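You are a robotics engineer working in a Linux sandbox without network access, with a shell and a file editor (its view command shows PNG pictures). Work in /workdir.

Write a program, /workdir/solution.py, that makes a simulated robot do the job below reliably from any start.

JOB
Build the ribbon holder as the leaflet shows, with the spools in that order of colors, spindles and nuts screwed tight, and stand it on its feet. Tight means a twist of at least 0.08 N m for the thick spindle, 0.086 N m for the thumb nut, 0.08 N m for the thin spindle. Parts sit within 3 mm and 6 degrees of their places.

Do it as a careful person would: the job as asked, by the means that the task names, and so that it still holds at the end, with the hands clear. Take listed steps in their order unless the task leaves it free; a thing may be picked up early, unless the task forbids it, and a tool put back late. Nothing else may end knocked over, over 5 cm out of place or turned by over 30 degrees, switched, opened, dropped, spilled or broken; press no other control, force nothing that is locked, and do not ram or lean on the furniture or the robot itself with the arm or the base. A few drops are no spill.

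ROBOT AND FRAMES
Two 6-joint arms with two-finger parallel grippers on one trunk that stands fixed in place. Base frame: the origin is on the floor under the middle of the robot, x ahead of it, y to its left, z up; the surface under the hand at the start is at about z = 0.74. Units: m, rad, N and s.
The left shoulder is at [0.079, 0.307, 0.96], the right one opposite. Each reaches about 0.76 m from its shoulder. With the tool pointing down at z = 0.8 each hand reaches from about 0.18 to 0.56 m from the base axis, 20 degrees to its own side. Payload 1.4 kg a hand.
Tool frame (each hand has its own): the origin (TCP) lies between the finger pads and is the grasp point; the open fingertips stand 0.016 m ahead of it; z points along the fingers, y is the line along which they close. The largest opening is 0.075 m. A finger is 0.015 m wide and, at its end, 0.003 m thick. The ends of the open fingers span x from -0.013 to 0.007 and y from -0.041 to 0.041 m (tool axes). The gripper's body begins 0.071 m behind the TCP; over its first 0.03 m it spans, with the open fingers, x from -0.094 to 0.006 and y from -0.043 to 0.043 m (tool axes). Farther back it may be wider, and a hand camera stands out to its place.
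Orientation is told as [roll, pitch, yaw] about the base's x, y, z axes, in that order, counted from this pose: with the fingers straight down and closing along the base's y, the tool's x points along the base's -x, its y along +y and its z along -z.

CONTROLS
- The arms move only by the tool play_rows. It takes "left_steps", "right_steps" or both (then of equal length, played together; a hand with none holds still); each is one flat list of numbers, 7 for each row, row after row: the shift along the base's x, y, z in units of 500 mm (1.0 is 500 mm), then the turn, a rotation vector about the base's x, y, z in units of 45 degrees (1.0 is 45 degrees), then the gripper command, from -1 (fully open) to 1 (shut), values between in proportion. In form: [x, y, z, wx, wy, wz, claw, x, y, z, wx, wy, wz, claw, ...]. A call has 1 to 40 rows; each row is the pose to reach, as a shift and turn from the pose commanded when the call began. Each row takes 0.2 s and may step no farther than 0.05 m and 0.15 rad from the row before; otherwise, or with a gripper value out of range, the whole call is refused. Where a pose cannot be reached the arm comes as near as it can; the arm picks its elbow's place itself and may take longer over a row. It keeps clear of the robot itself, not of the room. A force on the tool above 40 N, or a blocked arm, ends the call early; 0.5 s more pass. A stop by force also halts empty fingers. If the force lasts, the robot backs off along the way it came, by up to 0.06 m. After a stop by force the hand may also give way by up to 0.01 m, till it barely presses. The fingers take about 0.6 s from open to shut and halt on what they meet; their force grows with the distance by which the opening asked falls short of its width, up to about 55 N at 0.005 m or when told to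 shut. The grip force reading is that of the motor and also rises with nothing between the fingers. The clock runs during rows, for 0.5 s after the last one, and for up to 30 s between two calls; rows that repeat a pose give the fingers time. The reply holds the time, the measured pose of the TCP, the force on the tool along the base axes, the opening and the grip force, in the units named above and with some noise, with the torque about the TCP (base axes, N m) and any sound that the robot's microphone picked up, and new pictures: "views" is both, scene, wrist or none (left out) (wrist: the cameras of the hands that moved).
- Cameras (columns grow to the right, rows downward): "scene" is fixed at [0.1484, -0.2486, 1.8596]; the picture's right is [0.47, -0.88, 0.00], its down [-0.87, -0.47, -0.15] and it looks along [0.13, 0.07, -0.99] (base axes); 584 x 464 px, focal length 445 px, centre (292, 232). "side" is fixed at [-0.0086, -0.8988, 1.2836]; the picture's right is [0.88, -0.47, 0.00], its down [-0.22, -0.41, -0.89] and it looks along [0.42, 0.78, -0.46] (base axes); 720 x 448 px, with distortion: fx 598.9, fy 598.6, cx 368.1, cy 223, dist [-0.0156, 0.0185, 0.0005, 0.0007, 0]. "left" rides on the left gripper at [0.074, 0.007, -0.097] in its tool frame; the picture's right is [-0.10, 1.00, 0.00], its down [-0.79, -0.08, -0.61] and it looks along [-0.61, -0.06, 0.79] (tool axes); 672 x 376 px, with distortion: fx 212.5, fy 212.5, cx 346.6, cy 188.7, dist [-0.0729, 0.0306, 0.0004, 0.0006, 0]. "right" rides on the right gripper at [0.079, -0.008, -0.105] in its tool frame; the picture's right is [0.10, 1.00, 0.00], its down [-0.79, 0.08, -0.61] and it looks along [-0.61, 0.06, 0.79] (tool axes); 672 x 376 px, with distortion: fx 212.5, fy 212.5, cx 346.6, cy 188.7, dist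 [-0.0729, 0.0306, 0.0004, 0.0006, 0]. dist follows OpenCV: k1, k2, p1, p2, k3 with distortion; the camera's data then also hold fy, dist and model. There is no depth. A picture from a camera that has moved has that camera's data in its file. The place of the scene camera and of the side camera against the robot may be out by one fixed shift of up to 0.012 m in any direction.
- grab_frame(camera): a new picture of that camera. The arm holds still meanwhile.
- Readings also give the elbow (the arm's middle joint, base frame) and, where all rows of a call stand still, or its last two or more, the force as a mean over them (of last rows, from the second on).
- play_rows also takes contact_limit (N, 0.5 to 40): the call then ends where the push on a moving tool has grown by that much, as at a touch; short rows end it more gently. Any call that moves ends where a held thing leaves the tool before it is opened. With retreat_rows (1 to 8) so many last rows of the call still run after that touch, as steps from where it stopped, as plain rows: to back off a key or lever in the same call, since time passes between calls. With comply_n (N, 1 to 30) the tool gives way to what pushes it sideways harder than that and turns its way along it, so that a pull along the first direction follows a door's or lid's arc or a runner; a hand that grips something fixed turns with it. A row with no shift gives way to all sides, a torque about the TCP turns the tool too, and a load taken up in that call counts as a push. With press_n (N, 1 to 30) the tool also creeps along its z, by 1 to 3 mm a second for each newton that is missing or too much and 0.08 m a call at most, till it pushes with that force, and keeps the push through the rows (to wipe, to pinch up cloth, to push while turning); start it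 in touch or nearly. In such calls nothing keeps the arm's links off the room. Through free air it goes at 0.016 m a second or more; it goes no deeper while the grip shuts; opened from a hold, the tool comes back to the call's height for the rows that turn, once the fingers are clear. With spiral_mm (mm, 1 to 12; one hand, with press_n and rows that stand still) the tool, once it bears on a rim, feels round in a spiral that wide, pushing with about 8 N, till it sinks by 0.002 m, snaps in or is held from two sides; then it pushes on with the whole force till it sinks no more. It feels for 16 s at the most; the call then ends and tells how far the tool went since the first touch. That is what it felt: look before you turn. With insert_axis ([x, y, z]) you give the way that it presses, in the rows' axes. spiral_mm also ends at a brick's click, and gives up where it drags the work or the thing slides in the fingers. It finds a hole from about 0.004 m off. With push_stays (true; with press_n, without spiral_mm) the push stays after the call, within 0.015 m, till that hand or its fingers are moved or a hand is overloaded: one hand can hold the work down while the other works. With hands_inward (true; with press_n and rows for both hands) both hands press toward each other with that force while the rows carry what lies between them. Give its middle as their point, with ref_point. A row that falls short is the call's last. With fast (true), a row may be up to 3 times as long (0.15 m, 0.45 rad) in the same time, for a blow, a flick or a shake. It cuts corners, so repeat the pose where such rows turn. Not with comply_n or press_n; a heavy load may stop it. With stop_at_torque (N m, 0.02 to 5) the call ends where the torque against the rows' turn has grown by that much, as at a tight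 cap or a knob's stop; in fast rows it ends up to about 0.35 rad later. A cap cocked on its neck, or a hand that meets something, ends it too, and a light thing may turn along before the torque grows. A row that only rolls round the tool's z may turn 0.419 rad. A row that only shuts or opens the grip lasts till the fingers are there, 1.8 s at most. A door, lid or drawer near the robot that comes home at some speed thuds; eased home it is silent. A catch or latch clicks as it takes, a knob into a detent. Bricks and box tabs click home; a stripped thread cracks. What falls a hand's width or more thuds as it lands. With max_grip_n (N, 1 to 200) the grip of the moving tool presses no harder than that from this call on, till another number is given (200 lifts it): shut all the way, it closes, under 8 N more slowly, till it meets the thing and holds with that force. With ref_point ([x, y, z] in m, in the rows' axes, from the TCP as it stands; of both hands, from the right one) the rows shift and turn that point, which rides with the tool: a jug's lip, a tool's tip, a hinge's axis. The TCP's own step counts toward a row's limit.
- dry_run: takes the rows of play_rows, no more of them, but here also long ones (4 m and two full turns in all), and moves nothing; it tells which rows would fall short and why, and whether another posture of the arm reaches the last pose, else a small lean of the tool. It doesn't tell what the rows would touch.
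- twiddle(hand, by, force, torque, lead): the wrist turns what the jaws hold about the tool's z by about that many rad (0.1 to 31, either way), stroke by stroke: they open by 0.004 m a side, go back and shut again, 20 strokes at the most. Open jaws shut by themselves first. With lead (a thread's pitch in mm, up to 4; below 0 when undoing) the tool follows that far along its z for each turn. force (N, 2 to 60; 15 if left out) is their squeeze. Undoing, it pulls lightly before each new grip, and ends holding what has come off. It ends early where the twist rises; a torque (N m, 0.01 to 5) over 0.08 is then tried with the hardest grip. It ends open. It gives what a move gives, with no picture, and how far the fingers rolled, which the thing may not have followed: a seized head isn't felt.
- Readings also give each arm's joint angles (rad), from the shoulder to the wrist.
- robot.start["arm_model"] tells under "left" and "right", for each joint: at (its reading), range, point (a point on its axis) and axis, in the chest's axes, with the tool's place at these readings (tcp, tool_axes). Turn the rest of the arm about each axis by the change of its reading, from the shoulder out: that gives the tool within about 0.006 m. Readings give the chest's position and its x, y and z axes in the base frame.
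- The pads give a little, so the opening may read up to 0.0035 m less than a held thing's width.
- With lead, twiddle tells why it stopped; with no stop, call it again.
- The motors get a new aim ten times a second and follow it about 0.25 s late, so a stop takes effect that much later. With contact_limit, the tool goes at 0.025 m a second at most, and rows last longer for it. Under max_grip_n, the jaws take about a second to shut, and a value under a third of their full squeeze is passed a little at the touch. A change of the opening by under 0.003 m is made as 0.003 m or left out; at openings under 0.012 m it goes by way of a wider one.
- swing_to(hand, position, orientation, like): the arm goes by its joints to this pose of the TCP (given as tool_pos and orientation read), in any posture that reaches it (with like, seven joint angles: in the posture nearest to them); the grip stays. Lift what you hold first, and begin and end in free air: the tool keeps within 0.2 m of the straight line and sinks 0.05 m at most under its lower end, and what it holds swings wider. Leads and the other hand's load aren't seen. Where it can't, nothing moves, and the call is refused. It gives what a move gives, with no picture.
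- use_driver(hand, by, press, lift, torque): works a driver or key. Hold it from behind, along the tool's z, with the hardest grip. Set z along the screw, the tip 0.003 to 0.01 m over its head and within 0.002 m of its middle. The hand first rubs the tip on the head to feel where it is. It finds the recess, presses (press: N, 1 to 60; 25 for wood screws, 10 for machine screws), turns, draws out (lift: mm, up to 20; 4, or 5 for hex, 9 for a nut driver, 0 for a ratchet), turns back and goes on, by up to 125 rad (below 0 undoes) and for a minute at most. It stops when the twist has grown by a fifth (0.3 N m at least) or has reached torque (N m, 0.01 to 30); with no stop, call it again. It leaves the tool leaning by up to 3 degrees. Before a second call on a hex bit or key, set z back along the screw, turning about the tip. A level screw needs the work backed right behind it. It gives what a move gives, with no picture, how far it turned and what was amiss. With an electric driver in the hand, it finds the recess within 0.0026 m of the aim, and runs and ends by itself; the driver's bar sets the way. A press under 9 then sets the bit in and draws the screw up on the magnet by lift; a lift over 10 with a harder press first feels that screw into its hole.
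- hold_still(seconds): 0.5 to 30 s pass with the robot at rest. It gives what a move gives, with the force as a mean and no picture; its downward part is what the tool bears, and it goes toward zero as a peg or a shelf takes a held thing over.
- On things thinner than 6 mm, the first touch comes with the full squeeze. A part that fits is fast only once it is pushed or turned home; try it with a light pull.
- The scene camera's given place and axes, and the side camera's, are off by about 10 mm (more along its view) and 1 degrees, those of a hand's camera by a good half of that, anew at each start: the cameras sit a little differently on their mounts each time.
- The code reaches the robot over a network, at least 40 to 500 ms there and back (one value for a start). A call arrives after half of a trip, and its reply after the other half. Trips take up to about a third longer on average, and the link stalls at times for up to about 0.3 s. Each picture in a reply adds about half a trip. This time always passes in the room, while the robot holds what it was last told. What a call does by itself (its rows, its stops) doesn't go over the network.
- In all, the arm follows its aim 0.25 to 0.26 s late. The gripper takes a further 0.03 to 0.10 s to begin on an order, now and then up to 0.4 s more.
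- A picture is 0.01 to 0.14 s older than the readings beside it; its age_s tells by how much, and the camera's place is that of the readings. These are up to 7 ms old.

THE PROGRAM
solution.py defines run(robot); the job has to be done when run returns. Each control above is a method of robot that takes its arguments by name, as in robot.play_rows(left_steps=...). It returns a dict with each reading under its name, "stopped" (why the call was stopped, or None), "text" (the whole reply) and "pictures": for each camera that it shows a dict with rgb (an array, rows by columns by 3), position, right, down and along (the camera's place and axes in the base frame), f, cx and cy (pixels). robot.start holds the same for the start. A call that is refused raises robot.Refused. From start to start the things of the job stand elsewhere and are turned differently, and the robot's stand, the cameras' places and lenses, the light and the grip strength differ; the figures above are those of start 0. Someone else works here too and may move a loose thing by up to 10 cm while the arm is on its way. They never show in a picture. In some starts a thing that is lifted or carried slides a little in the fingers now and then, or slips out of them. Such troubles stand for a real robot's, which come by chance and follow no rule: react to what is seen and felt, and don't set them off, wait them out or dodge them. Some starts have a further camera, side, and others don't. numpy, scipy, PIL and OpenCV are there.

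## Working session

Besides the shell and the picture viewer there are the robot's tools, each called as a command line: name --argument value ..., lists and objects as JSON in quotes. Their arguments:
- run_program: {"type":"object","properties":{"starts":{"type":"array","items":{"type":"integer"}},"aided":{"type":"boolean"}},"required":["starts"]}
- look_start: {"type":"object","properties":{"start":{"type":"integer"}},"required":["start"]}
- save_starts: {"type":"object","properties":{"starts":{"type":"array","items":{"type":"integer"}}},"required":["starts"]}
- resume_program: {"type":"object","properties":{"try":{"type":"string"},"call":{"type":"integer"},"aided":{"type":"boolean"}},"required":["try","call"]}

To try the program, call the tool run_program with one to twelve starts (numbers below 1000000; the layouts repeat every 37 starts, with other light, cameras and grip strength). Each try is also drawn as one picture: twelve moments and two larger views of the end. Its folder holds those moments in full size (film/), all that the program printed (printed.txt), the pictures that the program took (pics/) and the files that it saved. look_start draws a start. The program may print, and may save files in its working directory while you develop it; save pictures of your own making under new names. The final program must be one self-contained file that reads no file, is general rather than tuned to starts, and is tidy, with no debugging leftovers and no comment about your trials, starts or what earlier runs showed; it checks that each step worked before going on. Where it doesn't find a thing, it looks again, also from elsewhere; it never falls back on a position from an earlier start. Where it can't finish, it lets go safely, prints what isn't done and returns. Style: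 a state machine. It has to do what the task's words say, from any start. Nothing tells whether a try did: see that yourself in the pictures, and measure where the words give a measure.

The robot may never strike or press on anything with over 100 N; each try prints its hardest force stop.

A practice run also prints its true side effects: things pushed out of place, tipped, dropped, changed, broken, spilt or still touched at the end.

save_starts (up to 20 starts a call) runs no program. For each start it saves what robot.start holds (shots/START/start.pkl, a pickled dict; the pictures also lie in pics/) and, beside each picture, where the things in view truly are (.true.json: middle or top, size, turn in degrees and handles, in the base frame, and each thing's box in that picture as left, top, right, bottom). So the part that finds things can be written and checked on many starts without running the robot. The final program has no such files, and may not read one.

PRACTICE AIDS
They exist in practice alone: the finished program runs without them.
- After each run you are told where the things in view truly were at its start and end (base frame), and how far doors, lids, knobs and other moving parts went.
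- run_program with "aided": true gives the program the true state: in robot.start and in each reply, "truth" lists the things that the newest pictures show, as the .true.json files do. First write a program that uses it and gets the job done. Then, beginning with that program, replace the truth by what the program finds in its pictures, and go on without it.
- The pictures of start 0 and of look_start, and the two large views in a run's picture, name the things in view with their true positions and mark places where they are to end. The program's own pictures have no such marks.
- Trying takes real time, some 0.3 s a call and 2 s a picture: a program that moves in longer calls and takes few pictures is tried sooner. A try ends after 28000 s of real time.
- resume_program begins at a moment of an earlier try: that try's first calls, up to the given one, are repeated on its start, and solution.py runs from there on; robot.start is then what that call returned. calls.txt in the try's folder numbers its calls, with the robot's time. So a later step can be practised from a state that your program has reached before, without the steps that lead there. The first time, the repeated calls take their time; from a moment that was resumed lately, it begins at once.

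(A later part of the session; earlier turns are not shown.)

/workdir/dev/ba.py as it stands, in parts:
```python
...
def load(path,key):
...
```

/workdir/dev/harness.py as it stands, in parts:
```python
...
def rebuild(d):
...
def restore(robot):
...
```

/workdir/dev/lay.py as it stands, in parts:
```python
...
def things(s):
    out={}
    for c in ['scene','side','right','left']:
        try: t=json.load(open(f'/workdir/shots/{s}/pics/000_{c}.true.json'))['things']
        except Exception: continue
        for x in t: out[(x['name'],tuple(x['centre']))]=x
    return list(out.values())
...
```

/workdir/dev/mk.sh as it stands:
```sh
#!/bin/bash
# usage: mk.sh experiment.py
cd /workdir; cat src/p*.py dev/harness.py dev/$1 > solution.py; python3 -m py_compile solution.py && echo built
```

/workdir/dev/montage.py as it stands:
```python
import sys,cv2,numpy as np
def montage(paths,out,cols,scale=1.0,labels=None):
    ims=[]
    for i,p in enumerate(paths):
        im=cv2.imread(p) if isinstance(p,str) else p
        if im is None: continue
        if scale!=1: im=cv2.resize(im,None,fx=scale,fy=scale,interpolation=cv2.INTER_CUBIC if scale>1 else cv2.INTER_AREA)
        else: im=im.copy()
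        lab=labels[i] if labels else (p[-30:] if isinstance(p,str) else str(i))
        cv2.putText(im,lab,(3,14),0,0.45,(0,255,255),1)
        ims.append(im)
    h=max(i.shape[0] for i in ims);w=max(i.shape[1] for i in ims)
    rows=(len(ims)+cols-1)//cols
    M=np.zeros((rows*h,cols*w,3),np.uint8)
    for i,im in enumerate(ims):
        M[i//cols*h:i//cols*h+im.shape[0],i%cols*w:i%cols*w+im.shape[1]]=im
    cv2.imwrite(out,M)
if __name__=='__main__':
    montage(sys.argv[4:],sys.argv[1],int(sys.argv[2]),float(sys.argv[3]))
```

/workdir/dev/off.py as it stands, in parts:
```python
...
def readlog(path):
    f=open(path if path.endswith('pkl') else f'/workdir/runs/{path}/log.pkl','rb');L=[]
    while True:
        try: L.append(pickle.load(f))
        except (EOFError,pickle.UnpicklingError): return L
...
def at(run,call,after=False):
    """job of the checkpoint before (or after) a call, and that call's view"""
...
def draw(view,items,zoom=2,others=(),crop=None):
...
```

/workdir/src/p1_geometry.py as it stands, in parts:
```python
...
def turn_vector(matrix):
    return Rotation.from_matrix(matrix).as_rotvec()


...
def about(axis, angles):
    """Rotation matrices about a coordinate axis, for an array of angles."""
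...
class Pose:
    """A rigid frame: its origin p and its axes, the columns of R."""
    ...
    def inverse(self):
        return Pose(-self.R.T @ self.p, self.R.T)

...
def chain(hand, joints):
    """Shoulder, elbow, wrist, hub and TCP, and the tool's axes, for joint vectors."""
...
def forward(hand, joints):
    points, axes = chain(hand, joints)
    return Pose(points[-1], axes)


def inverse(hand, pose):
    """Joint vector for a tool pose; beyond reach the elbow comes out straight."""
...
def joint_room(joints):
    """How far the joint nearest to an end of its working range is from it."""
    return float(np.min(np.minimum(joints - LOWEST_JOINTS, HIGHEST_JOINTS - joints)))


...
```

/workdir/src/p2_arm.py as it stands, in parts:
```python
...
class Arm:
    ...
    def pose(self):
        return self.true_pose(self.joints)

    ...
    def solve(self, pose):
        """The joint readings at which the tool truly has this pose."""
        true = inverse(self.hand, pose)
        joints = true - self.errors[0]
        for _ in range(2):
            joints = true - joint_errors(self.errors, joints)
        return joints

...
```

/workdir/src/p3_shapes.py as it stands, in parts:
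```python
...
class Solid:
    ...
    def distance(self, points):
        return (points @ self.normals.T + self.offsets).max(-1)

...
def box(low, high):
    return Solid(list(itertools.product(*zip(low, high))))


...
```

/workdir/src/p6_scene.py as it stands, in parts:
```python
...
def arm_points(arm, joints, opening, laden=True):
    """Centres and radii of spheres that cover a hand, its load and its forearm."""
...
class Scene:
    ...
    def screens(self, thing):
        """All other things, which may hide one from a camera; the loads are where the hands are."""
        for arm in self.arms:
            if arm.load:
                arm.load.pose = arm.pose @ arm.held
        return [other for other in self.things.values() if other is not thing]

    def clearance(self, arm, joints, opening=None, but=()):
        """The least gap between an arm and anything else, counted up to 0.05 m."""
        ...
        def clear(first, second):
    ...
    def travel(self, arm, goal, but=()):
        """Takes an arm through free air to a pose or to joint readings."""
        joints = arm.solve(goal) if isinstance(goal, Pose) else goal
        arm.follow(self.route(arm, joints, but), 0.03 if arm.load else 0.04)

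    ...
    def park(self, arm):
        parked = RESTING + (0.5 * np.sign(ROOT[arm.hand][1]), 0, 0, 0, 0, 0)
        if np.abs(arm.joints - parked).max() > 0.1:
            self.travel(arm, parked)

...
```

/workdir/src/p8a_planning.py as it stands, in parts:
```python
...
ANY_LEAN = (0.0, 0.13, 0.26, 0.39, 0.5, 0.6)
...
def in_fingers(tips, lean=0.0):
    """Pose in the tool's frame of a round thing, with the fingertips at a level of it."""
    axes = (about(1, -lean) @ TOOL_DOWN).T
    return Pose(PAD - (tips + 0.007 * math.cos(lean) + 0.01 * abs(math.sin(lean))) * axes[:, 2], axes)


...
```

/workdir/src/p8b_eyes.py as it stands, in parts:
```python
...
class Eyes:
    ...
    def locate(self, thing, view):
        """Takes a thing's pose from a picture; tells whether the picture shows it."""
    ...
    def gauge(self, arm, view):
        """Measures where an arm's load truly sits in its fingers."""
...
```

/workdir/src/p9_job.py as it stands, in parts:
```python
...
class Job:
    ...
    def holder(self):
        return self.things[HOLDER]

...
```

```bash
cd /workdir; cat runs/027_start0/notes.txt | sed 's/(right hand): the torque.*//' | cut -c1-190 > /tmp/n; head -24 /tmp/n; echo ...; grep -n -A70 'NEXT check_part ..thin' /tmp/n | cut -d- -f2- ; grep -B12 'NEXT check_part ..thin' /tmp/n
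```

```text
RESUMED /workdir/runs/026_start0/ck/0143_check_part_00430.4_0.416_0.442.pkl 143
  [146] locate r threaded panel True [ 395.3 -164.2  762. ] yaw 15.0 tilt [0.  0.1] 0.80/132 TRUE [ 405 -163  755] y-75.0 t0
  [146] height thick -1.9 0.77/94
GAP thick -0.00192137542574525
=== call 146 time 436.7 cpu 1 NEXT place_holder ['thin']
=== call 146 time 436.7 cpu 1 NEXT take_part ['thin']
  [149] locate r thin True [ 290.5 -467.3  762.2] yaw -1.2 tilt [-0.2  0.6] 0.87/98 TRUE [ 301 -468  822] y-91.0 t0
  [151] grip r thin t 450.6 [ 291.8 -469.8  864.2] yaw -106.0 tilt [-0.4  0.3] roll -98.0 aim-p [-0.6 -0.1 -1.1] open 12.8 F [ 0.6 -0.8  0.6] Mz 0.01
=== call 152 time 452.7 cpu 1 NEXT start_thread ['thin']
  [154] gauge thin [ -2.8  -0.2 101.6] axis [-0.0073 -0.0021 -1.    ] 0.85/71 0.68/69
  [154] locate r threaded panel True [ 394.7 -163.8  761.1] yaw 14.8 tilt [0.2 0.6] 0.73/228 TRUE [ 405 -163  755] y-75.0 t0
  [157] settled [ 0.2 -0.2 -0.8] [-0.1  0.1  0.1]
  [159] stroke False t 483.7 [ 394.6 -120.3  866.4] yaw 97.7 tilt [-0.1  0.8] roll 107.3 aim-p [-1.4  0.5 -9.6] open 12.8 F [-0.8 -0.5  4.9] Mz 0.04
=== call 159 time 483.7 cpu 2 NEXT try_thread ['thin']
        threaded  [ 402 -163  761] y-75.0 t1 | thin spin [ 401 -122  831] y113.0 t1
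        threaded  [ 402 -164  765] y-75.0 t2 | thin spin [ 401 -122  835] y113.0 t2
  [161] lift 9.3 0.72/118
        threaded  [ 402 -164  755] y-75.0 t0 | thin spin [ 400 -123  825] y113.0 t0
  [162] locate r threaded panel True [ 392.3 -165.4  761.2] yaw 15.1 tilt [-0.2  0.8] 0.73/125 TRUE [ 402 -164  755] y-75.0 t0
=== call 162 time 489.5 cpu 3 NEXT tighten ['thin']
  [165] grip r thin t 495.7 [ 394.7 -125.9  860.4] yaw -34.5 tilt [-0.4  0.9] roll -108.6 aim-p [-1.3 -0.2  0.6] open 12.8 F [ 1.7  0.8 -0.6] Mz -0.01
  [167] stroke False t 503.8 [ 391.2 -120.6  857.5] yaw 97.6 tilt [0.4 0.3] roll 107.4 aim-p [ -1.   -0.9 -28.6] open 12.8 F [-1.6 -2.  12.7] Mz 0.02
        threaded  [ 402 -163  756] y-75.0 t1 | thin spin [ 401 -122  825] y-117.0 t1
  [168] locate r threaded panel True [ 392.2 -165.3  762.2] yaw 14.8 tilt [-0.2  1.1] 0.85/123 TRUE [ 402 -163  756] y-75.0 t1
...
63:=== call 224 time 644.8 cpu 4 NEXT check_part ['thin']
  [227] locate r threaded panel True [ 393.6 -165.7  760.9] yaw 13.1 tilt [0.2 0.4] 0.63/239 TRUE [ 403 -163  755] y-77.0 t0
  [227] height thin -0.1 0.81/88
GAP thin -0.0001113805100779088
=== call 227 time 650.8 cpu 4 NEXT place_holder ['rail']
=== call 227 time 650.8 cpu 4 NEXT take_part ['rail']
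  [230] locate r rail True [ 291.2 -515.3  761.8] yaw -1.2 tilt [ 0.1 -0.1] 0.76/91 TRUE [ 300 -518  815] y-91.0 t0
  [232] grip r rail t 664.1 [ 291.2 -518.1  862.2] yaw -106.3 tilt [0. 0.] roll -106.3 aim-p [-0.4 -0.4 -0.3] open 12.6 F [ 0.3 -0.4  0.5] Mz -0.01
=== call 233 time 666.2 cpu 4 NEXT push_in ['rail']
  [235] gauge rail [  0.3  -0.5 108.1] axis [-0.1083 -0.0017 -0.9941] 0.57/61 0.62/60
  [235] locate r threaded panel True [ 393.2 -164.5  760.5] yaw 12.9 tilt [0.2 0.6] 0.74/288 TRUE [ 403 -163  755] y-77.0 t0
  [237] gauge rail [ -0.8  -0.8 108. ] axis [-0.0952  0.0038 -0.9955] 0.60/63 0.61/56
  [237] locate r threaded panel True [ 393.3 -164.2  760.2] yaw 13.0 tilt [0.4 0.5] 0.71/313 TRUE [ 403 -163  755] y-77.0 t0
  [238] settled [ 0.5 -0.1  0.2] [ 0.  -0.1  0. ]
  [239] felt in [  0.1   0.5 -12.9]
  [242] let go t 690.0 [ 371.  -179.5  859.4] yaw -47.1 tilt [4.2 4.1] roll -104.1 aim-p [-0.3  0.1 -1.2] open 25.6 F [ 0.4  0.3 -0.2] Mz -0.02
=== call 243 time 692.5 cpu 5 NEXT check_part ['rail']
  [246] locate r threaded panel True [ 392.6 -164.6  760.6] yaw 13.4 tilt [0.3 0.6] 0.70/292 TRUE [ 403 -164  755] y-76.0 t0
  [246] height rail -0.3 0.79/81
GAP rail -0.0003092976311428979
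=== call 246 time 698.1 cpu 5 NEXT place_holder ['pink']
=== call 246 time 698.1 cpu 5 NEXT take_part ['pink']
  [249] locate r pink True [537.6 -80.6 766.6] yaw 0.0 tilt [0. 0.]  TRUE [546 -80 759] y7.0 t0
  [252] grip r pink t 715.3 [538.6 -82.3 764. ] yaw -44.9 tilt [-0.2  0.5] roll -102.7 aim-p [ 0.2  0.1 -0.5] open 48.8 F [0.8 0.5 0.4] Mz -0.01
=== call 253 time 717.4 cpu 6 NEXT slip_on ['pink']
  [255] gauge pink [-2.8 -0.5 -3. ] axis [-0.0018 -0.0013 -1.    ] 0.31/64 0.61/64 0.23/62
  [255] locate r threaded panel True [ 392.3 -164.9  761.5] yaw 13.3 tilt [0.2 0.7] 0.73/252 TRUE [ 403 -164  755] y-76.0 t0
  [256] settled [0.7 0.2 0.3] [ 0.1 -0.1  0.2]
  [257] felt in [-0.8  1.  -8.9]
  [259] let go t 736.0 [ 392.1 -129.6  826.4] yaw -61.6 tilt [-0.   0.1] roll -81.3 aim-p [ 0.3  2.6 -7.8] open 61.6 F [-1.   1.   2.6] Mz 0.0
=== call 260 time 739.1 cpu 7 NEXT check_part ['pink']
  [263] locate r threaded panel True [ 392.4 -164.5  760.6] yaw 13.5 tilt [0.2 0.5] 0.79/350 TRUE [ 402 -164  755] y-76.0 t0
  [263] height pink 3.1 0.73/52
GAP pink 0.003115880826039595
=== call 263 time 745.0 cpu 7 NEXT place_holder ['orange']
=== call 263 time 745.0 cpu 7 NEXT take_part ['orange']
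   [266] SAYS ["right hand out of reach, approached as far as the arm can: row 2 (row 2: the arm would meet the robot's body; short by 0.016 m and 0.035 rad)"]
  [266] locate r orange False [233.2 265.4 769.5] yaw 0.4 tilt [ -2.2 -18.6]  TRUE [244 266 758] y164.0 t21
  [269] locate r orange True [234.5 266.5 770.4] yaw 0.1 tilt [ -0.3 -20.3]  TRUE [244 266 758] y164.0 t21
  [272] locate r orange False [234.5 266.5 770.4] yaw 0.1 tilt [ -0.3 -20.3]  TRUE [244 266 758] y164.0 t21
  [275] locate r orange True [232.9 267.  770.7] yaw 0.1 tilt [ -0.5 -20.7]  TRUE [244 266 758] y164.0 t21
   [278] SAYS ["right hand out of reach, approached as far as the arm can: row 2 (row 2: the arm would meet the robot's body; short by 0.007 m and 0.017 rad)"]
  [278] locate r orange False [232.9 267.  770.7] yaw 0.1 tilt [ -0.5 -20.7]  TRUE [244 266 758] y164.0 t21
  [281] locate r orange True [233.7 266.8 771.4] yaw 0.1 tilt [ -0.3 -20.8]  TRUE [244 266 758] y164.0 t21
  [284] locate r orange False [233.7 266.8 771.4] yaw 0.1 tilt [ -0.3 -20.8]  TRUE [244 266 758] y164.0 t21
  [287] locate r orange True [232.3 267.  770.9] yaw 0.1 tilt [ -0.3 -20.6]  TRUE [244 266 758] y164.0 t21
   [290] SAYS ["right hand out of reach, approached as far as the arm can: row 2 (row 2: the arm would meet the robot's body; short by 0.009 m and 0.017 rad)"]
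  [290] locate r orange False [232.3 267.  770.9] yaw 0.1 tilt [ -0.3 -20.6]  TRUE [244 266 758] y164.0 t21
  [293] locate r orange True [233.1 267.5 771. ] yaw 0.0 tilt [ -0.1 -20.7]  TRUE [244 266 758] y164.0 t21
Traceback (most recent call last):
  File "solution.py", line 2154, in run
    try: experiment(Recorder(robot))
         ~~~~~~~~~~^^^^^^^^^^^^^^^^^
  File "solution.py", line 2159, in experiment
    drive(job,lambda j:j.to_do[0]=='plain panel')
    ~~~~~^^^^^^^^^^^^^^^^^^^^^^^^^^^^^^^^^^^^^^^^
  File "solution.py", line 2151, in drive
    else: job.state = getattr(job, job.state)()
                      ~~~~~~~~~~~~~~~~~~~~~~~^^
  File "solution.py", line 1925, in take_part
    self.hands.fetch(self.part, ANY_LEAN[:3] if name in SPOOLS else (0.0,))
    ~~~~~~~~~~~~~~~~^^^^^^^^^^^^^^^^^^^^^^^^^^^^^^^^^^^^^^^^^^^^^^^^^^^^^^^
  File "solution.py", line 1666, in fetch
    self.relocate(thing)
    ~~~~~~~~~~~~~^^^^^^^
  File "solution.py", line 1657, in relocate
    self.pick(arm, thing, ANY_LEAN)
    ~~~~~~~~~^^^^^^^^^^^^^^^^^^^^^^
  File "solution.py", line 1628, in pick
    raise Trouble(f"the {thing.name} is not where it seemed to be")
<run_path>.Trouble: the orange is not where it seemed to be
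        threaded  [ 400 -163  756] y-78.0 t1 | thin spin [ 402 -121  821] y82.0 t1
  [210] locate r threaded panel True [ 390.4 -164.2  763.4] yaw 11.9 tilt [-0.1  0. ] 0.76/111 TRUE [ 400 -163  756] y-78.0 t1
  [213] grip r thin t 625.9 [ 395.6 -125.2  861.2] yaw -34.9 tilt [-0.1  0.8] roll -108.3 aim-p [-2.2 -0.9 -0.2] open 12.6 F [2.1 1.2 0.7] Mz -0.03
   [215] SAYS ['stopped in row 16 
  [215] stroke True t 631.3 [ 390.  -124.8  860.2] yaw -142.0 tilt [-0.2  0. ] roll -5.7 aim-p [0. 0. 0.] open 12.8 F [-0.9  0.2  1.3] Mz -0.1
        threaded  [ 401 -163  755] y-80.0 t0 | thin spin [ 401 -122  820] y-24.0 t0
  [216] locate r threaded panel True [ 390.7 -164.8  761.3] yaw 10.6 tilt [0.  0.6] 0.78/226 TRUE [ 401 -163  755] y-80.0 t0
  [219] grip r thin t 637.7 [ 393.4 -127.   857.7] yaw -33.5 tilt [-0.5  0.8] roll -109.7 aim-p [0.  1.  3.3] open 12.8 F [0.5 0.7 0.4] Mz 0.0
   [221] SAYS ['stopped in row 3 
  [221] stroke True t 639.7 [ 396.9 -126.7  857.5] yaw -37.1 tilt [-0.9 -0.6] roll -105.6 aim-p [0. 0. 0.] open 12.8 F [2.5 1.  2.9] Mz -0.06
        threaded  [ 403 -163  755] y-77.0 t1 | thin spin [ 403 -123  820] y-21.0 t1
  [222] locate r threaded panel True [ 392.  -163.5  760.6] yaw 13.1 tilt [0.3 1.2] 0.72/216 TRUE [ 403 -163  755] y-77.0 t1
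=== call 224 time 644.8 cpu 4 NEXT check_part ['thin']
```

```bash
cd /workdir/dev; python3 - <<'E'
from off import *
L=readlog('027_start0')
for c in (230,235,237):
    r=L[c-143][2]; print(c,[(t['name'],t['centre'],t.get('tilt')) for t in r['truth'] if 'rail' in t['name']])
ims=[]
for c in (235,237):
    job,v=at('027_start0',c); a=job.right; job.eyes.gauge(a,v); job.eyes.locate(job.holder,v)
    ims.append(draw(v,[(a.load,a.pose@a.held),(job.holder,job.holder.pose)],2,job.scene.screens(None)))
cv2.imwrite('/tmp/a.png',np.vstack(ims))
job,v=at('027_start0',266); a=job.right; print(a.joints, a.pose.p, chain('right',a.joints)[0])
E
```

```text
230 [('cross rail', [0.3, -0.518, 0.815], 0)]
235 [('cross rail', [0.373, -0.173, 0.834], 0)]
237 [('cross rail', [0.377, -0.176, 0.843], 6)]
[ 1.2921  0.9437  1.0781  0.6288 -0.1003 -0.8086] [0.2315 0.2324 0.8273] [array([ 0.0655, -0.2808,  0.96  ]), array([ 0.1243, -0.0752,  1.1149]), array([0.1922, 0.1619, 1.0621]), array([0.2018, 0.1954, 0.9969]), array([0.2307, 0.242 , 0.8338])]
```

View /tmp/a.png

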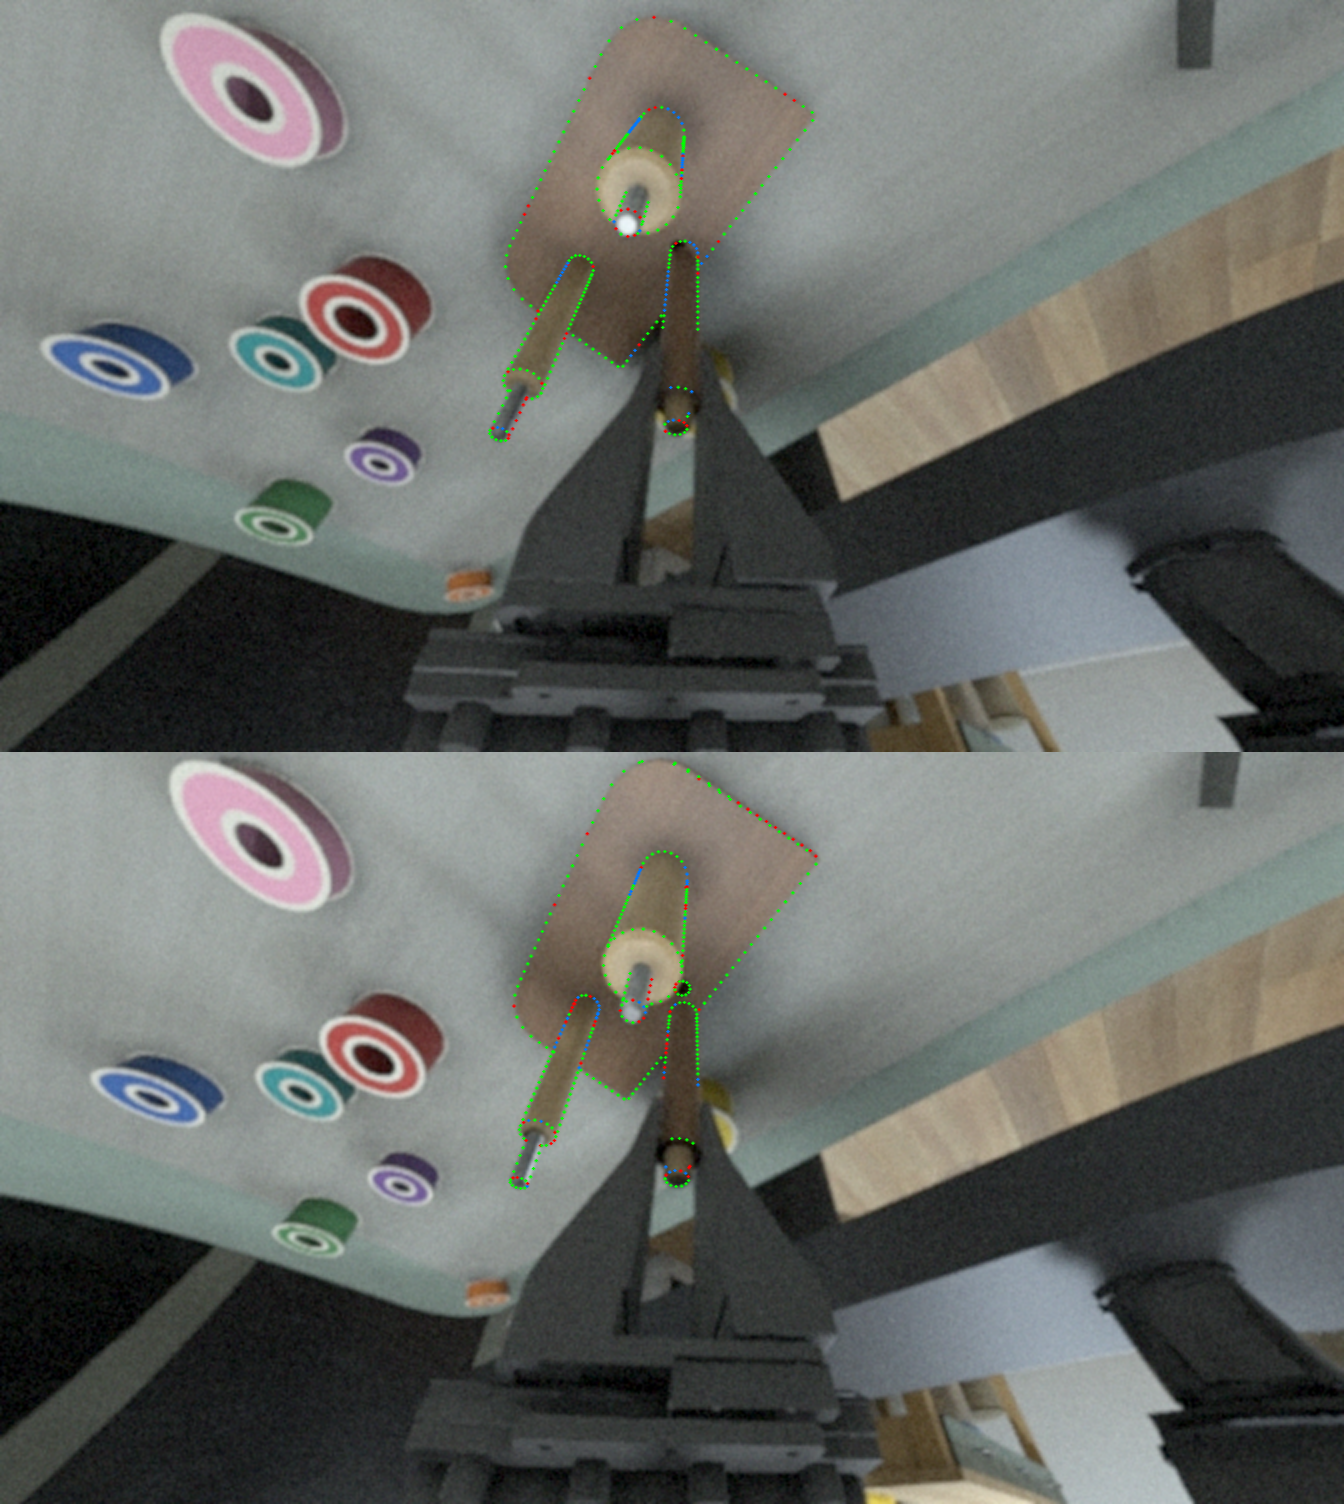

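View /workdir/runs/027_start0/film.png

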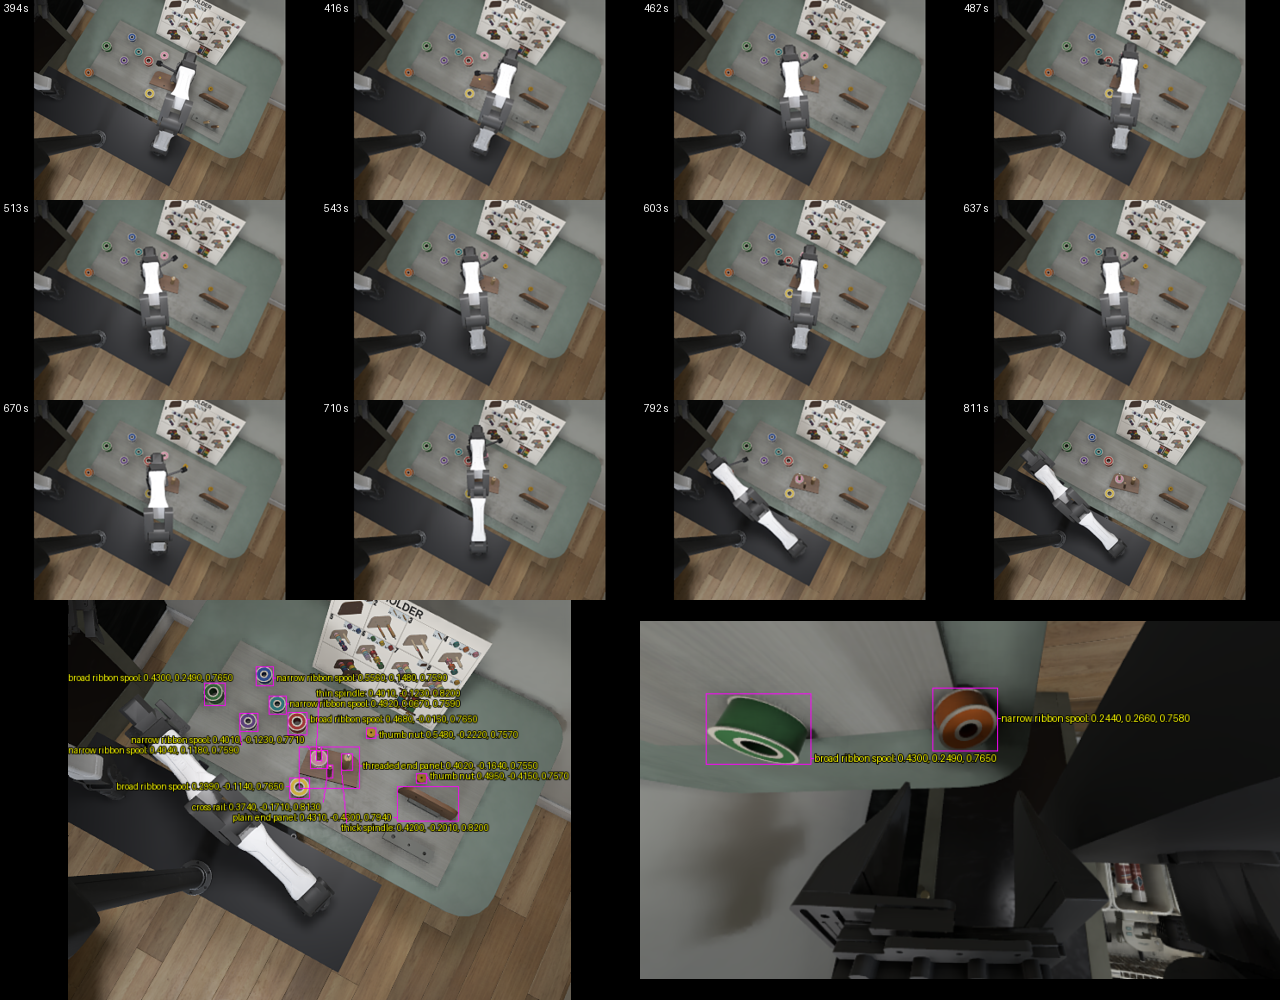

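```bash
cd /workdir/dev; python3 - <<'E'
from off import *
ims=[]
for c in (235,237):
    job,v=at('027_start0',c); a=job.right; print(a.held.p,a.held.axis, a.pose.p)
    for k in range(3):
        if k==2: job.eyes.gauge(a,v)
        im=draw(v,[(a.load,a.pose@a.held)] if k else [],5)
        ims.append((np.clip(im[5*110:5*260,5*315:5*365]/255.*1.7,0,1)*255).astype(np.uint8))
cv2.imwrite('/tmp/a.png',np.hstack(ims))
E
```

```text
[-0.0025  0.      0.1004] [ 0.  0. -1.] [ 0.3644 -0.1749  0.8805]
[-0.0025  0.      0.1004] [ 0.  0. -1.] [ 0.3718 -0.1814  0.8884]
```

View /tmp/a.png

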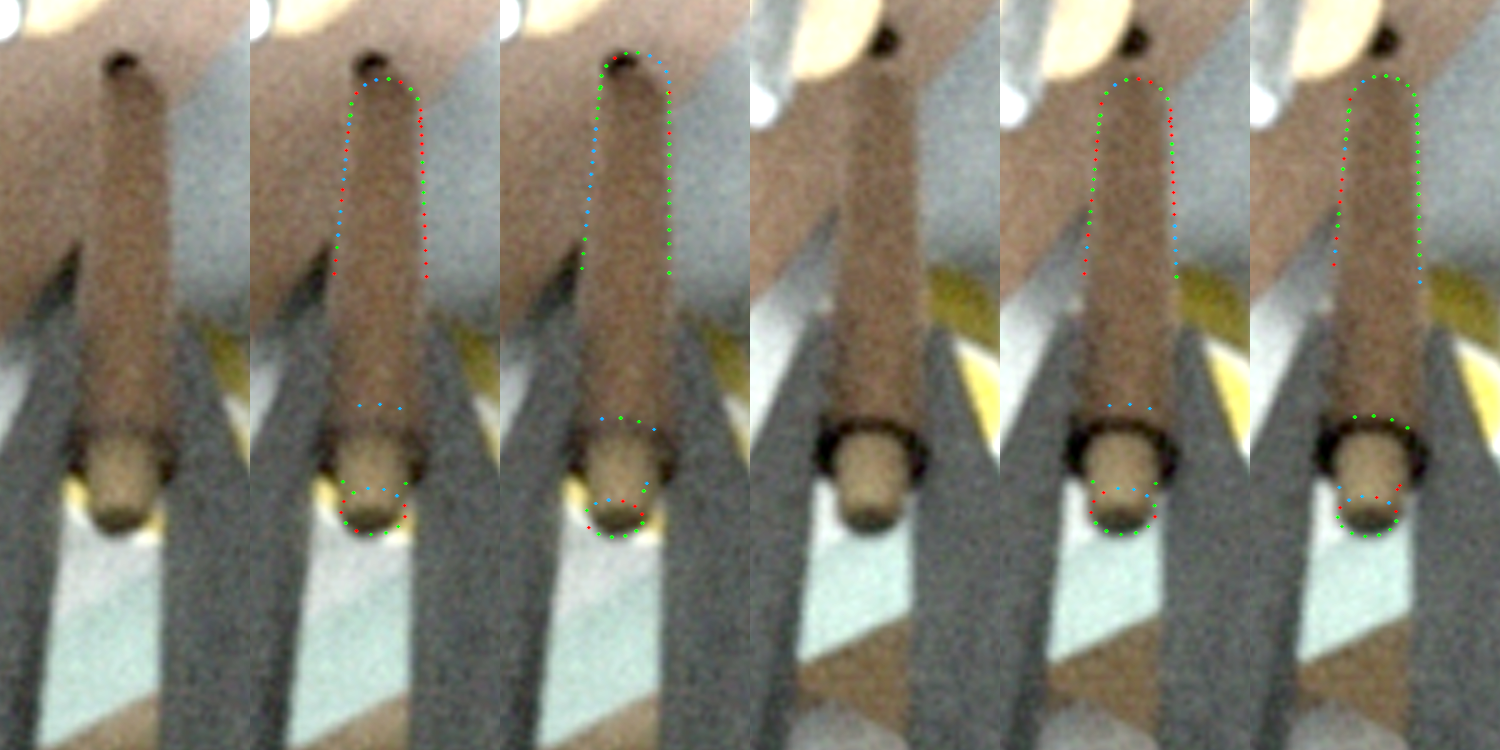

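```bash
cd /workdir/dev; cat > y3.py <<'E'
def experiment(robot):
    job=restore(robot); arm=job.right; sc=job.scene; sc.park(job.left); sc.travel(arm,np.array([0.3,0.3,1.7,1.1,0,0]))
    rnd=np.random.default_rng(0); out=[]; sc.things.clear()
    while len(out)<320:
        p=Pose(rnd.uniform((0.16,-0.55,0.77),(0.36,0.33,0.86)),about(2,rnd.uniform(0,6.3)))
        pose=p@in_fingers(0,rnd.choice(ANY_LEAN)).inverse(); q=arm.solve(pose)
        if joint_room(q)<=0 or sc.clearance(arm,q,0.07,[sc.board])<0.002: continue
        if rnd.random()<0.6 and -0.15<pose.p[1]<0.15 and pose.p[0]>0.26: continue
        g=forward('right',q); st=[*(g.p-arm.aim.p)/0.5,*turn_vector(g.R@arm.aim.R.T)/(math.pi/4),-1]
        out.append((q,robot.dry_run(right_steps=[float(x) for x in st])['text']))
    _pk.dump(out,open('dry.pkl','wb'))
E
./mk.sh y3.py; ls ../runs/011_start0/ck
```

```text
built
0072_place_holder_00227.3_0.329_0.443.pkl
0072_surveyed.pkl
```

resume_program --try "011_start0" --call 72

```text
start 0: the program ran to its end; ended at 292 s after 321 calls; force stops 0; side effects: none; picture: runs/028_start0/film.png
truly, at the start (base frame, m): threaded end panel middle [0.416, -0.16, 0.755], turned -91.0 degrees; broad ribbon spool middle [0.468, -0.015, 0.765], turned -87.0 degrees; broad ribbon spool middle [0.299, -0.114, 0.765], turned -2.0 degrees; broad ribbon spool middle [0.43, 0.249, 0.765], turned 138.0 degrees; narrow ribbon spool middle [0.546, -0.08, 0.759], turned 7.0 degrees; narrow ribbon spool middle [0.244, 0.266, 0.758], turned 164.0 degrees; narrow ribbon spool middle [0.492, 0.067, 0.759], turned 159.0 degrees; narrow ribbon spool middle [0.556, 0.148, 0.759], turned 87.0 degrees; narrow ribbon spool middle [0.404, 0.118, 0.759], turned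 -105.0 degrees; cross rail middle [0.3, -0.518, 0.815], turned -91.0 degrees; plain end panel middle [0.431, -0.46, 0.794], turned -91.0 degrees; thick spindle middle [0.302, -0.418, 0.822], turned -91.0 degrees; thumb nut middle [0.548, -0.222, 0.757], turned 29.0 degrees; thin spindle middle [0.301, -0.468, 0.822], turned -91.0 degrees; thumb nut middle [0.495, -0.415, 0.757], turned 100.0 degrees; ribbon holder project board middle [0.431, -0.16, 0.752], turned -91.0 degrees
truly, at the end (base frame, m): threaded end panel middle [0.416, -0.16, 0.755], turned -91.0 degrees; broad ribbon spool middle [0.468, -0.015, 0.765], turned -87.0 degrees; broad ribbon spool middle [0.299, -0.114, 0.765], turned -2.0 degrees; broad ribbon spool middle [0.43, 0.249, 0.765], turned 138.0 degrees; narrow ribbon spool middle [0.546, -0.08, 0.759], turned 7.0 degrees; narrow ribbon spool middle [0.244, 0.266, 0.758], turned 164.0 degrees; narrow ribbon spool middle [0.492, 0.067, 0.759], turned 159.0 degrees; narrow ribbon spool middle [0.556, 0.148, 0.759], turned 87.0 degrees; narrow ribbon spool middle [0.404, 0.118, 0.759], turned -105.0 degrees; cross rail middle [0.3, -0.518, 0.815], turned -91.0 degrees; plain end panel middle [0.431, -0.46, 0.794], turned -91.0 degrees; thick spindle middle [0.302, -0.418, 0.822], turned -91.0 degrees; thumb nut middle [0.548, -0.222, 0.757], turned 29.0 degrees; thin spindle middle [0.301, -0.468, 0.822], turned -91.0 degrees; thumb nut middle [0.495, -0.415, 0.757], turned 100.0 degrees; ribbon holder project board middle [0.431, -0.16, 0.752], turned -91.0 degrees
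```

```bash
cd /workdir/dev; python3 - <<'E'
from off import *
import re,collections
D=pickle.load(open('../runs/028_start0/dry.pkl','rb'))
C=collections.Counter(re.sub(r'[-0-9.]+','#',t)[:200] for q,t in D)
for k,v in C.most_common(8): print(v,k)
for q,t in D:
    if 'short' in t and 'body' in t:
        P,ax=chain('right',q); tool=Pose(P[-1],ax)
        print(q.round(2),'tcp',P[-1].round(2),'cam',tool((0.083,0,-0.1)).round(2),'hub',P[3].round(2),re.findall(r'short by ([0-9.]+) m',t))
E
```

```text
296 every row is in reach
14 right hand would fall short: row # (row #: the arm would meet the robot's body; short by # m and # rad; no clear posture reaches the last pose from here; it does with the tool turned by [#, #, #] rad 
6 right hand would fall short: row # (row #: the arm would meet the robot's body; short by # m and # rad; no clear posture reaches the last pose from here)
3 right hand would fall short: row # (row #: the arm would meet the robot's body; short by # m and # rad; another posture of the arm reaches the last pose)
1 right hand would fall short: row # (row #: joint # at its end (# is at the shoulder); short by # m and # rad; another posture of the arm reaches the last pose)
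[ 1.27  0.71  1.28  0.91 -0.15 -0.66] tcp [0.2  0.14 0.87] cam [0.24 0.04 0.94] hub [0.2  0.14 1.04] ['0.013']
[ 0.94  0.19  2.39  0.54  0.03 -1.26] tcp [ 0.24 -0.13  0.81] cam [ 0.29 -0.2   0.91] hub [ 0.21 -0.1   0.97] ['0.013']
[1.21 0.45 1.76 0.77 0.05 0.22] tcp [0.19 0.04 0.85] cam [ 0.13 -0.04  0.94] hub [0.19 0.06 1.03] ['0.029']
[ 1.24  0.72  1.56  0.57 -0.05 -0.26] tcp [0.21 0.12 0.8 ] cam [0.2  0.01 0.87] hub [0.2  0.12 0.97] ['0.049']
[-0.83 -0.08  2.49  0.78  0.28  1.92] tcp [ 0.2  -0.46  0.83] cam [ 0.29 -0.41  0.91] hub [ 0.2  -0.45  1.01] ['0.026']
[ 1.25  0.98  1.15  0.41 -0.2  -0.28] tcp [0.22 0.26 0.81] cam [0.23 0.13 0.84] hub [0.22 0.19 0.97] ['0.011']
[ 0.99  0.27  2.32  0.52  0.03 -1.86] tcp [ 0.26 -0.08  0.8 ] cam [ 0.33 -0.11  0.9 ] hub [ 0.21 -0.07  0.96] ['0.019']
[ 0.14 -0.3   2.5   0.91  0.03 -0.11] tcp [ 0.2  -0.29  0.87] cam [ 0.11 -0.31  0.97] hub [ 0.24 -0.27  1.04] ['0.029']
[ 0.84  0.03  2.55  0.54  0.03 -0.56] tcp [ 0.2  -0.19  0.81] cam [ 0.18 -0.27  0.91] hub [ 0.2  -0.14  0.97] ['0.024']
[-0.21 -0.35  2.56  0.91  0.03 -0.91] tcp [ 0.19 -0.37  0.87] cam [ 0.12 -0.42  0.97] hub [ 0.22 -0.33  1.04] ['0.013']
[-1.29  0.2   2.32  0.78 -0.44 -1.9 ] tcp [ 0.16 -0.52  0.81] cam [ 0.06 -0.59  0.86] hub [ 0.13 -0.54  0.98] ['0.086']
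[ 1.17  0.3   1.95  0.65 -0.13 -0.6 ] tcp [0.2  0.02 0.86] cam [ 0.22 -0.08  0.94] hub [0.19 0.02 1.03] ['0.014']
[-0.87 -0.01  2.46  0.69 -0.1  -1.68] tcp [ 0.18 -0.49  0.83] cam [ 0.12 -0.56  0.92] hub [ 0.2  -0.47  1.  ] ['0.041']
[ 1.13  0.08  2.19  0.48 -0.12 -0.32] tcp [ 0.19 -0.01  0.87] cam [ 0.18 -0.12  0.93] hub [ 0.19 -0.03  1.04] ['0.016']
[ 0.04 -0.35  2.69  0.78  0.03  0.93] tcp [ 0.19 -0.26  0.84] cam [ 0.13 -0.2   0.94] hub [ 0.21 -0.29  1.01] ['0.018']
[ 0.99  0.05  2.35  0.47 -0.06 -0.27] tcp [ 0.21 -0.08  0.84] cam [ 0.18 -0.18  0.91] hub [ 0.2  -0.08  1.01] ['0.008']
[ 0.68 -0.18  2.66  0.55 -0.07 -0.78] tcp [ 0.2  -0.21  0.82] cam [ 0.19 -0.3   0.91] hub [ 0.2  -0.19  0.99] ['0.018']
[-1.08  0.02  2.5   0.63 -0.36 -1.6 ] tcp [ 0.18 -0.48  0.81] cam [ 0.08 -0.54  0.88] hub [ 0.16 -0.49  0.99] ['0.054']
[ 0.01 -0.65  2.68  0.84  0.12  0.42] tcp [ 0.19 -0.3   0.87] cam [ 0.09 -0.26  0.94] hub [ 0.19 -0.3   1.04] ['0.054']
[-0.71 -0.31  2.66  0.54  0.35  0.98] tcp [ 0.19 -0.44  0.84] cam [ 0.21 -0.33  0.9 ] hub [ 0.19 -0.41  1.01] ['0.03']
[ 0.57 -0.01  2.68  0.36  0.53  1.44] tcp [ 0.26 -0.23  0.8 ] cam [ 0.18 -0.13  0.84] hub [ 0.22 -0.2   0.96] ['0.014']
[-1.05  0.01  2.43  0.76 -0.36 -1.73] tcp [ 0.18 -0.48  0.83] cam [ 0.1  -0.55  0.89] hub [ 0.17 -0.49  1.  ] ['0.039']
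[-1.01  0.19  2.5   0.5  -0.57 -1.63] tcp [ 0.22 -0.46  0.79] cam [ 0.12 -0.53  0.83] hub [ 0.18 -0.49  0.95] ['0.016']
```

```bash
cd /workdir/dev; python3 - <<'E'
from off import *
D=pickle.load(open('../runs/028_start0/dry.pkl','rb'))
job=rebuild(pickle.load(open('../runs/011_start0/ck/0072_place_holder_00227.3_0.329_0.443.pkl','rb')));arm=job.right;arm.errors*=0
PT=[arm_points(arm,q,0.07) for q,t in D]; bad=np.array(['body' in t for q,t in D])
res=[]
for X in (0.13,0.14,0.15,0.16,0.17,0.18):
  for Y in (0.42,0.46,0.5,0.55):
    for Z in (0.92,0.96,1.0,1.04):
        b=box((-0.3,-Y,0),(X,Y,Z)); g=np.array([(b.distance(p)-r).min() for p,r in PT])
        res.append(((g[bad]>0.0015).sum(),(g[~bad]<=0.0015).sum(),X,Y,Z))
for m in range(0,7): print(sorted(r for r in res if r[0]==m)[:3])
E
```

```text
[(np.int64(0), np.int64(57), 0.15, 0.5, 1.04), (np.int64(0), np.int64(64), 0.15, 0.55, 1.04), (np.int64(0), np.int64(64), 0.16, 0.46, 1.0)]
[(np.int64(1), np.int64(47), 0.15, 0.46, 1.04), (np.int64(1), np.int64(63), 0.16, 0.46, 0.96), (np.int64(1), np.int64(70), 0.17, 0.46, 0.92)]
[(np.int64(2), np.int64(48), 0.15, 0.5, 0.96), (np.int64(2), np.int64(50), 0.15, 0.5, 1.0), (np.int64(2), np.int64(54), 0.16, 0.46, 0.92)]
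[(np.int64(3), np.int64(39), 0.15, 0.46, 0.96), (np.int64(3), np.int64(39), 0.15, 0.5, 0.92), (np.int64(3), np.int64(40), 0.15, 0.46, 1.0)]
[(np.int64(4), np.int64(30), 0.15, 0.46, 0.92), (np.int64(4), np.int64(36), 0.14, 0.5, 1.04), (np.int64(4), np.int64(42), 0.14, 0.55, 1.04)]
[(np.int64(5), np.int64(24), 0.14, 0.46, 1.04), (np.int64(5), np.int64(55), 0.16, 0.42, 0.96), (np.int64(5), np.int64(63), 0.17, 0.42, 0.92)]
[(np.int64(6), np.int64(32), 0.15, 0.42, 0.96), (np.int64(6), np.int64(34), 0.15, 0.42, 1.0), (np.int64(6), np.int64(48), 0.16, 0.42, 0.92)]
```

```bash
cd /workdir/dev; cat dry.py dry_more.py lay.py; python3 - <<'E'
import json
for t in json.load(open('../shots/0/pics/000_scene.true.json')) if True else []:
    if isinstance(t,dict) and 'panel' in t.get('name',''): print(t)
E
```

```text
# kinematic dry run of the whole job on the true layouts
import os,sys; os.environ['OPENBLAS_NUM_THREADS']='1'
import glob,pickle,time,traceback
for f in sorted(glob.glob('/workdir/src/p*.py')): exec(compile(open(f).read(),f,'exec'))
import lay
np.set_printoptions(suppress=True, linewidth=200, precision=3)
class Fake:
    class Refused(Exception): pass
    def __init__(s):
        s.cmd={h:forward(h,RESTING+(0.5*np.sign(ROOT[h][1]),0,0,0,0,0)) for h in ROOT};s.w={h:0.075 for h in ROOT};s.t=0;s.n=0;s.want=0;s.pics=0;s.strokes=0;s.worst=9
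        s.start=s.reply();s.start['pictures']={}
        for h in ROOT:
            a=np.array([-0.61,0,0.79]);a/=np.linalg.norm(a);r=np.array([0,1.,0]);c=s.cmd[h]@Pose((0.083,-0.005,-0.1),np.column_stack([r,np.cross(a,r),a]))
            s.start['pictures'][h]=dict(position=c.p,right=c.R[:,0],down=c.R[:,1],along=c.R[:,2])
    def reply(s,stopped=None):
        r=dict(stopped=stopped,text='',time_s=s.t)
        for h,p in s.cmd.items(): r.update({h+'_tool_pos':p.p,h+'_orientation':Rotation.from_matrix(p.R@TOOL_DOWN.T).as_euler('xyz'),h+'_gripper_width':s.w[h],h+'_wrist_force':np.zeros(3),h+'_moment':np.zeros(3)})
        return r
    def play_rows(s,fast=False,**k):
        stopped=None
        for h in ROOT:
            if h+'_steps' in k:
                rows=np.reshape(k[h+'_steps'],(-1,7));b=p=s.cmd[h]
                if len(rows)>40: raise RuntimeError('too many rows %d'%len(rows))
                if 'stop_at_torque' in k:
                    s.strokes+=1
                    if s.strokes>2: rows=rows[:5];stopped='the twist grew'
                for r in rows:
                    q=Pose(b.p+r[:3]*0.5,turn(r[3:6]*np.pi/4)@b.R);m=3 if fast else 1
                    d=np.linalg.norm(q.p-p.p),np.linalg.norm(turn_vector(q.R@p.R.T))
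                    if d[0]>0.05*m or d[1]>0.15*m: raise RuntimeError('row too long %s'%(d,))
                    s.worst=min(s.worst,joint_room(inverse(h,q)));p=q
                s.cmd[h]=p;s.w[h]=s.want if r[6]>0.99 else (1-r[6])/2*0.075;s.t+=0.2*len(rows)+0.8
        s.n+=1;s.pics+='views' in k
        return s.reply(stopped)
_g=Arm.grip
def grip(s,t,f): s.link.robot.want=t.width;_g(s,t,f)
Arm.grip=grip;Arm.look=lambda s:None
Eyes.locate=lambda s,t,v:True;Eyes.gauge=lambda *a:None;Eyes.lift_of_load=Eyes.height_over=lambda *a:0.0
exec(open('/workdir/dev/dry_more.py').read())
EV=[]
def note(cls,name,fn):
    old=getattr(cls,name)
    def new(s,*a,**k): o=old(s,*a,**k);EV.append(fn(s,*a));return o
    setattr(cls,name,new)
note(Hands,'put_aside',lambda s,a,*k:a.hand[0].upper())
note(Hands,'drag',lambda s,g:'drag(%.2f,%.2f)'%tuple(g.p[:2]));note(Hands,'lead',lambda s,g:'lead(%.2f,%.2f,%d)'%(*g.p[:2],np.degrees(g.yaw)))
def one(st):
    T=lay.things(st);g=lambda n:[t for t in T if t['name']==n];b=g('ribbon holder project board')[0];rob=Fake();job=Job(rob);rng=np.random.default_rng(st)
    for a in job.arms: a.errors=np.zeros((3,6));a.errors[0]=rng.normal(0,0.02,6)
    B=Pose((*b['centre'][:2],BOARD),about(2,np.radians(b['yaw']+90)));job.scene.board=make_board(B)
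    th=[make_panel(HOLDER,B@Pose((-0.015,0,PANEL))),make_panel('plain panel',B@RACKED)]+[make_rod(n,B@Pose((RACK_X,y,0.012))) for n,y in RACK_Y.items()]
    def pose(t,h):
        c=np.array(t['centre']);loc=B.inverse()(c);k=np.argmin(BOARD_HALF-abs(loc[:2]));out=np.eye(3)[k]*np.sign(loc[k])
        R=turn(np.cross(UP,B.R@out)*np.radians(min(t.get('tilt',0),45)));return Pose(c+R[:,2]*h/2,R)
    for kind,size in(('broad ribbon spool',BROAD),('narrow ribbon spool',NARROW)):
        names=[n for n in SPOOLS if SPOOLS[n][1] is size];rng.shuffle(names)
        th+=[make_spool(n,size,pose(t,size[4])) for n,t in zip(names,g(kind))]
    th+=[make_nut(n,pose(t,0.016)) for n,t in zip(NUTS,g('thumb nut'))]
    job.things.update({t.name:t for t in th});job.to_do=[n for n in ORDER if n in job.things];job.state='place_holder';EV.clear();t0=time.process_time();err=''
    try:
        while job.state not in('done',STOP):
            if job.state=='take_part': rob.strokes=0
            job.state=getattr(job,job.state)()
    except Exception as e:
        err='FAIL %s %s %r'%(job.state,job.to_do[:1],e)
        if V: traceback.print_exc()
    print(st,'t %d calls %d pics %d cpu %d room %.2f'%(rob.t,rob.n,rob.pics,time.process_time()-t0,rob.worst),''.join(e if len(e)==1 else ' '+e+' ' for e in EV),err,flush=True)
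    return job
STOP=os.environ.get('STOP','');V=len(sys.argv)==2
if __name__=='__main__':
    for st in [int(a) for a in sys.argv[1:]] or lay.STARTS: one(st)
import json,glob,pickle,numpy as np
def things(s):
    out={}
    for c in ['scene','side','right','left']:
        try: t=json.load(open(f'/workdir/shots/{s}/pics/000_{c}.true.json'))['things']
        except Exception: continue
        for x in t: out[(x['name'],tuple(x['centre']))]=x
    return list(out.values())
STARTS=sorted(int(p.split('/')[-1]) for p in glob.glob('/workdir/shots/*'))
if __name__=='__main__':
  for s in STARTS:
    T=things(s); st=pickle.load(open(f'/workdir/shots/{s}/start.pkl','rb'))
    g=lambda n:[t for t in T if t['name']==n]
    def f(n):
        a=g(n); return (a[0]['centre'],a[0]['yaw']) if a else None
    print(s,len(T),'side' in st['pictures'],f('ribbon holder project board'),f('threaded end panel'),f('plain end panel'),f('thick spindle'), st['chest position'])
```

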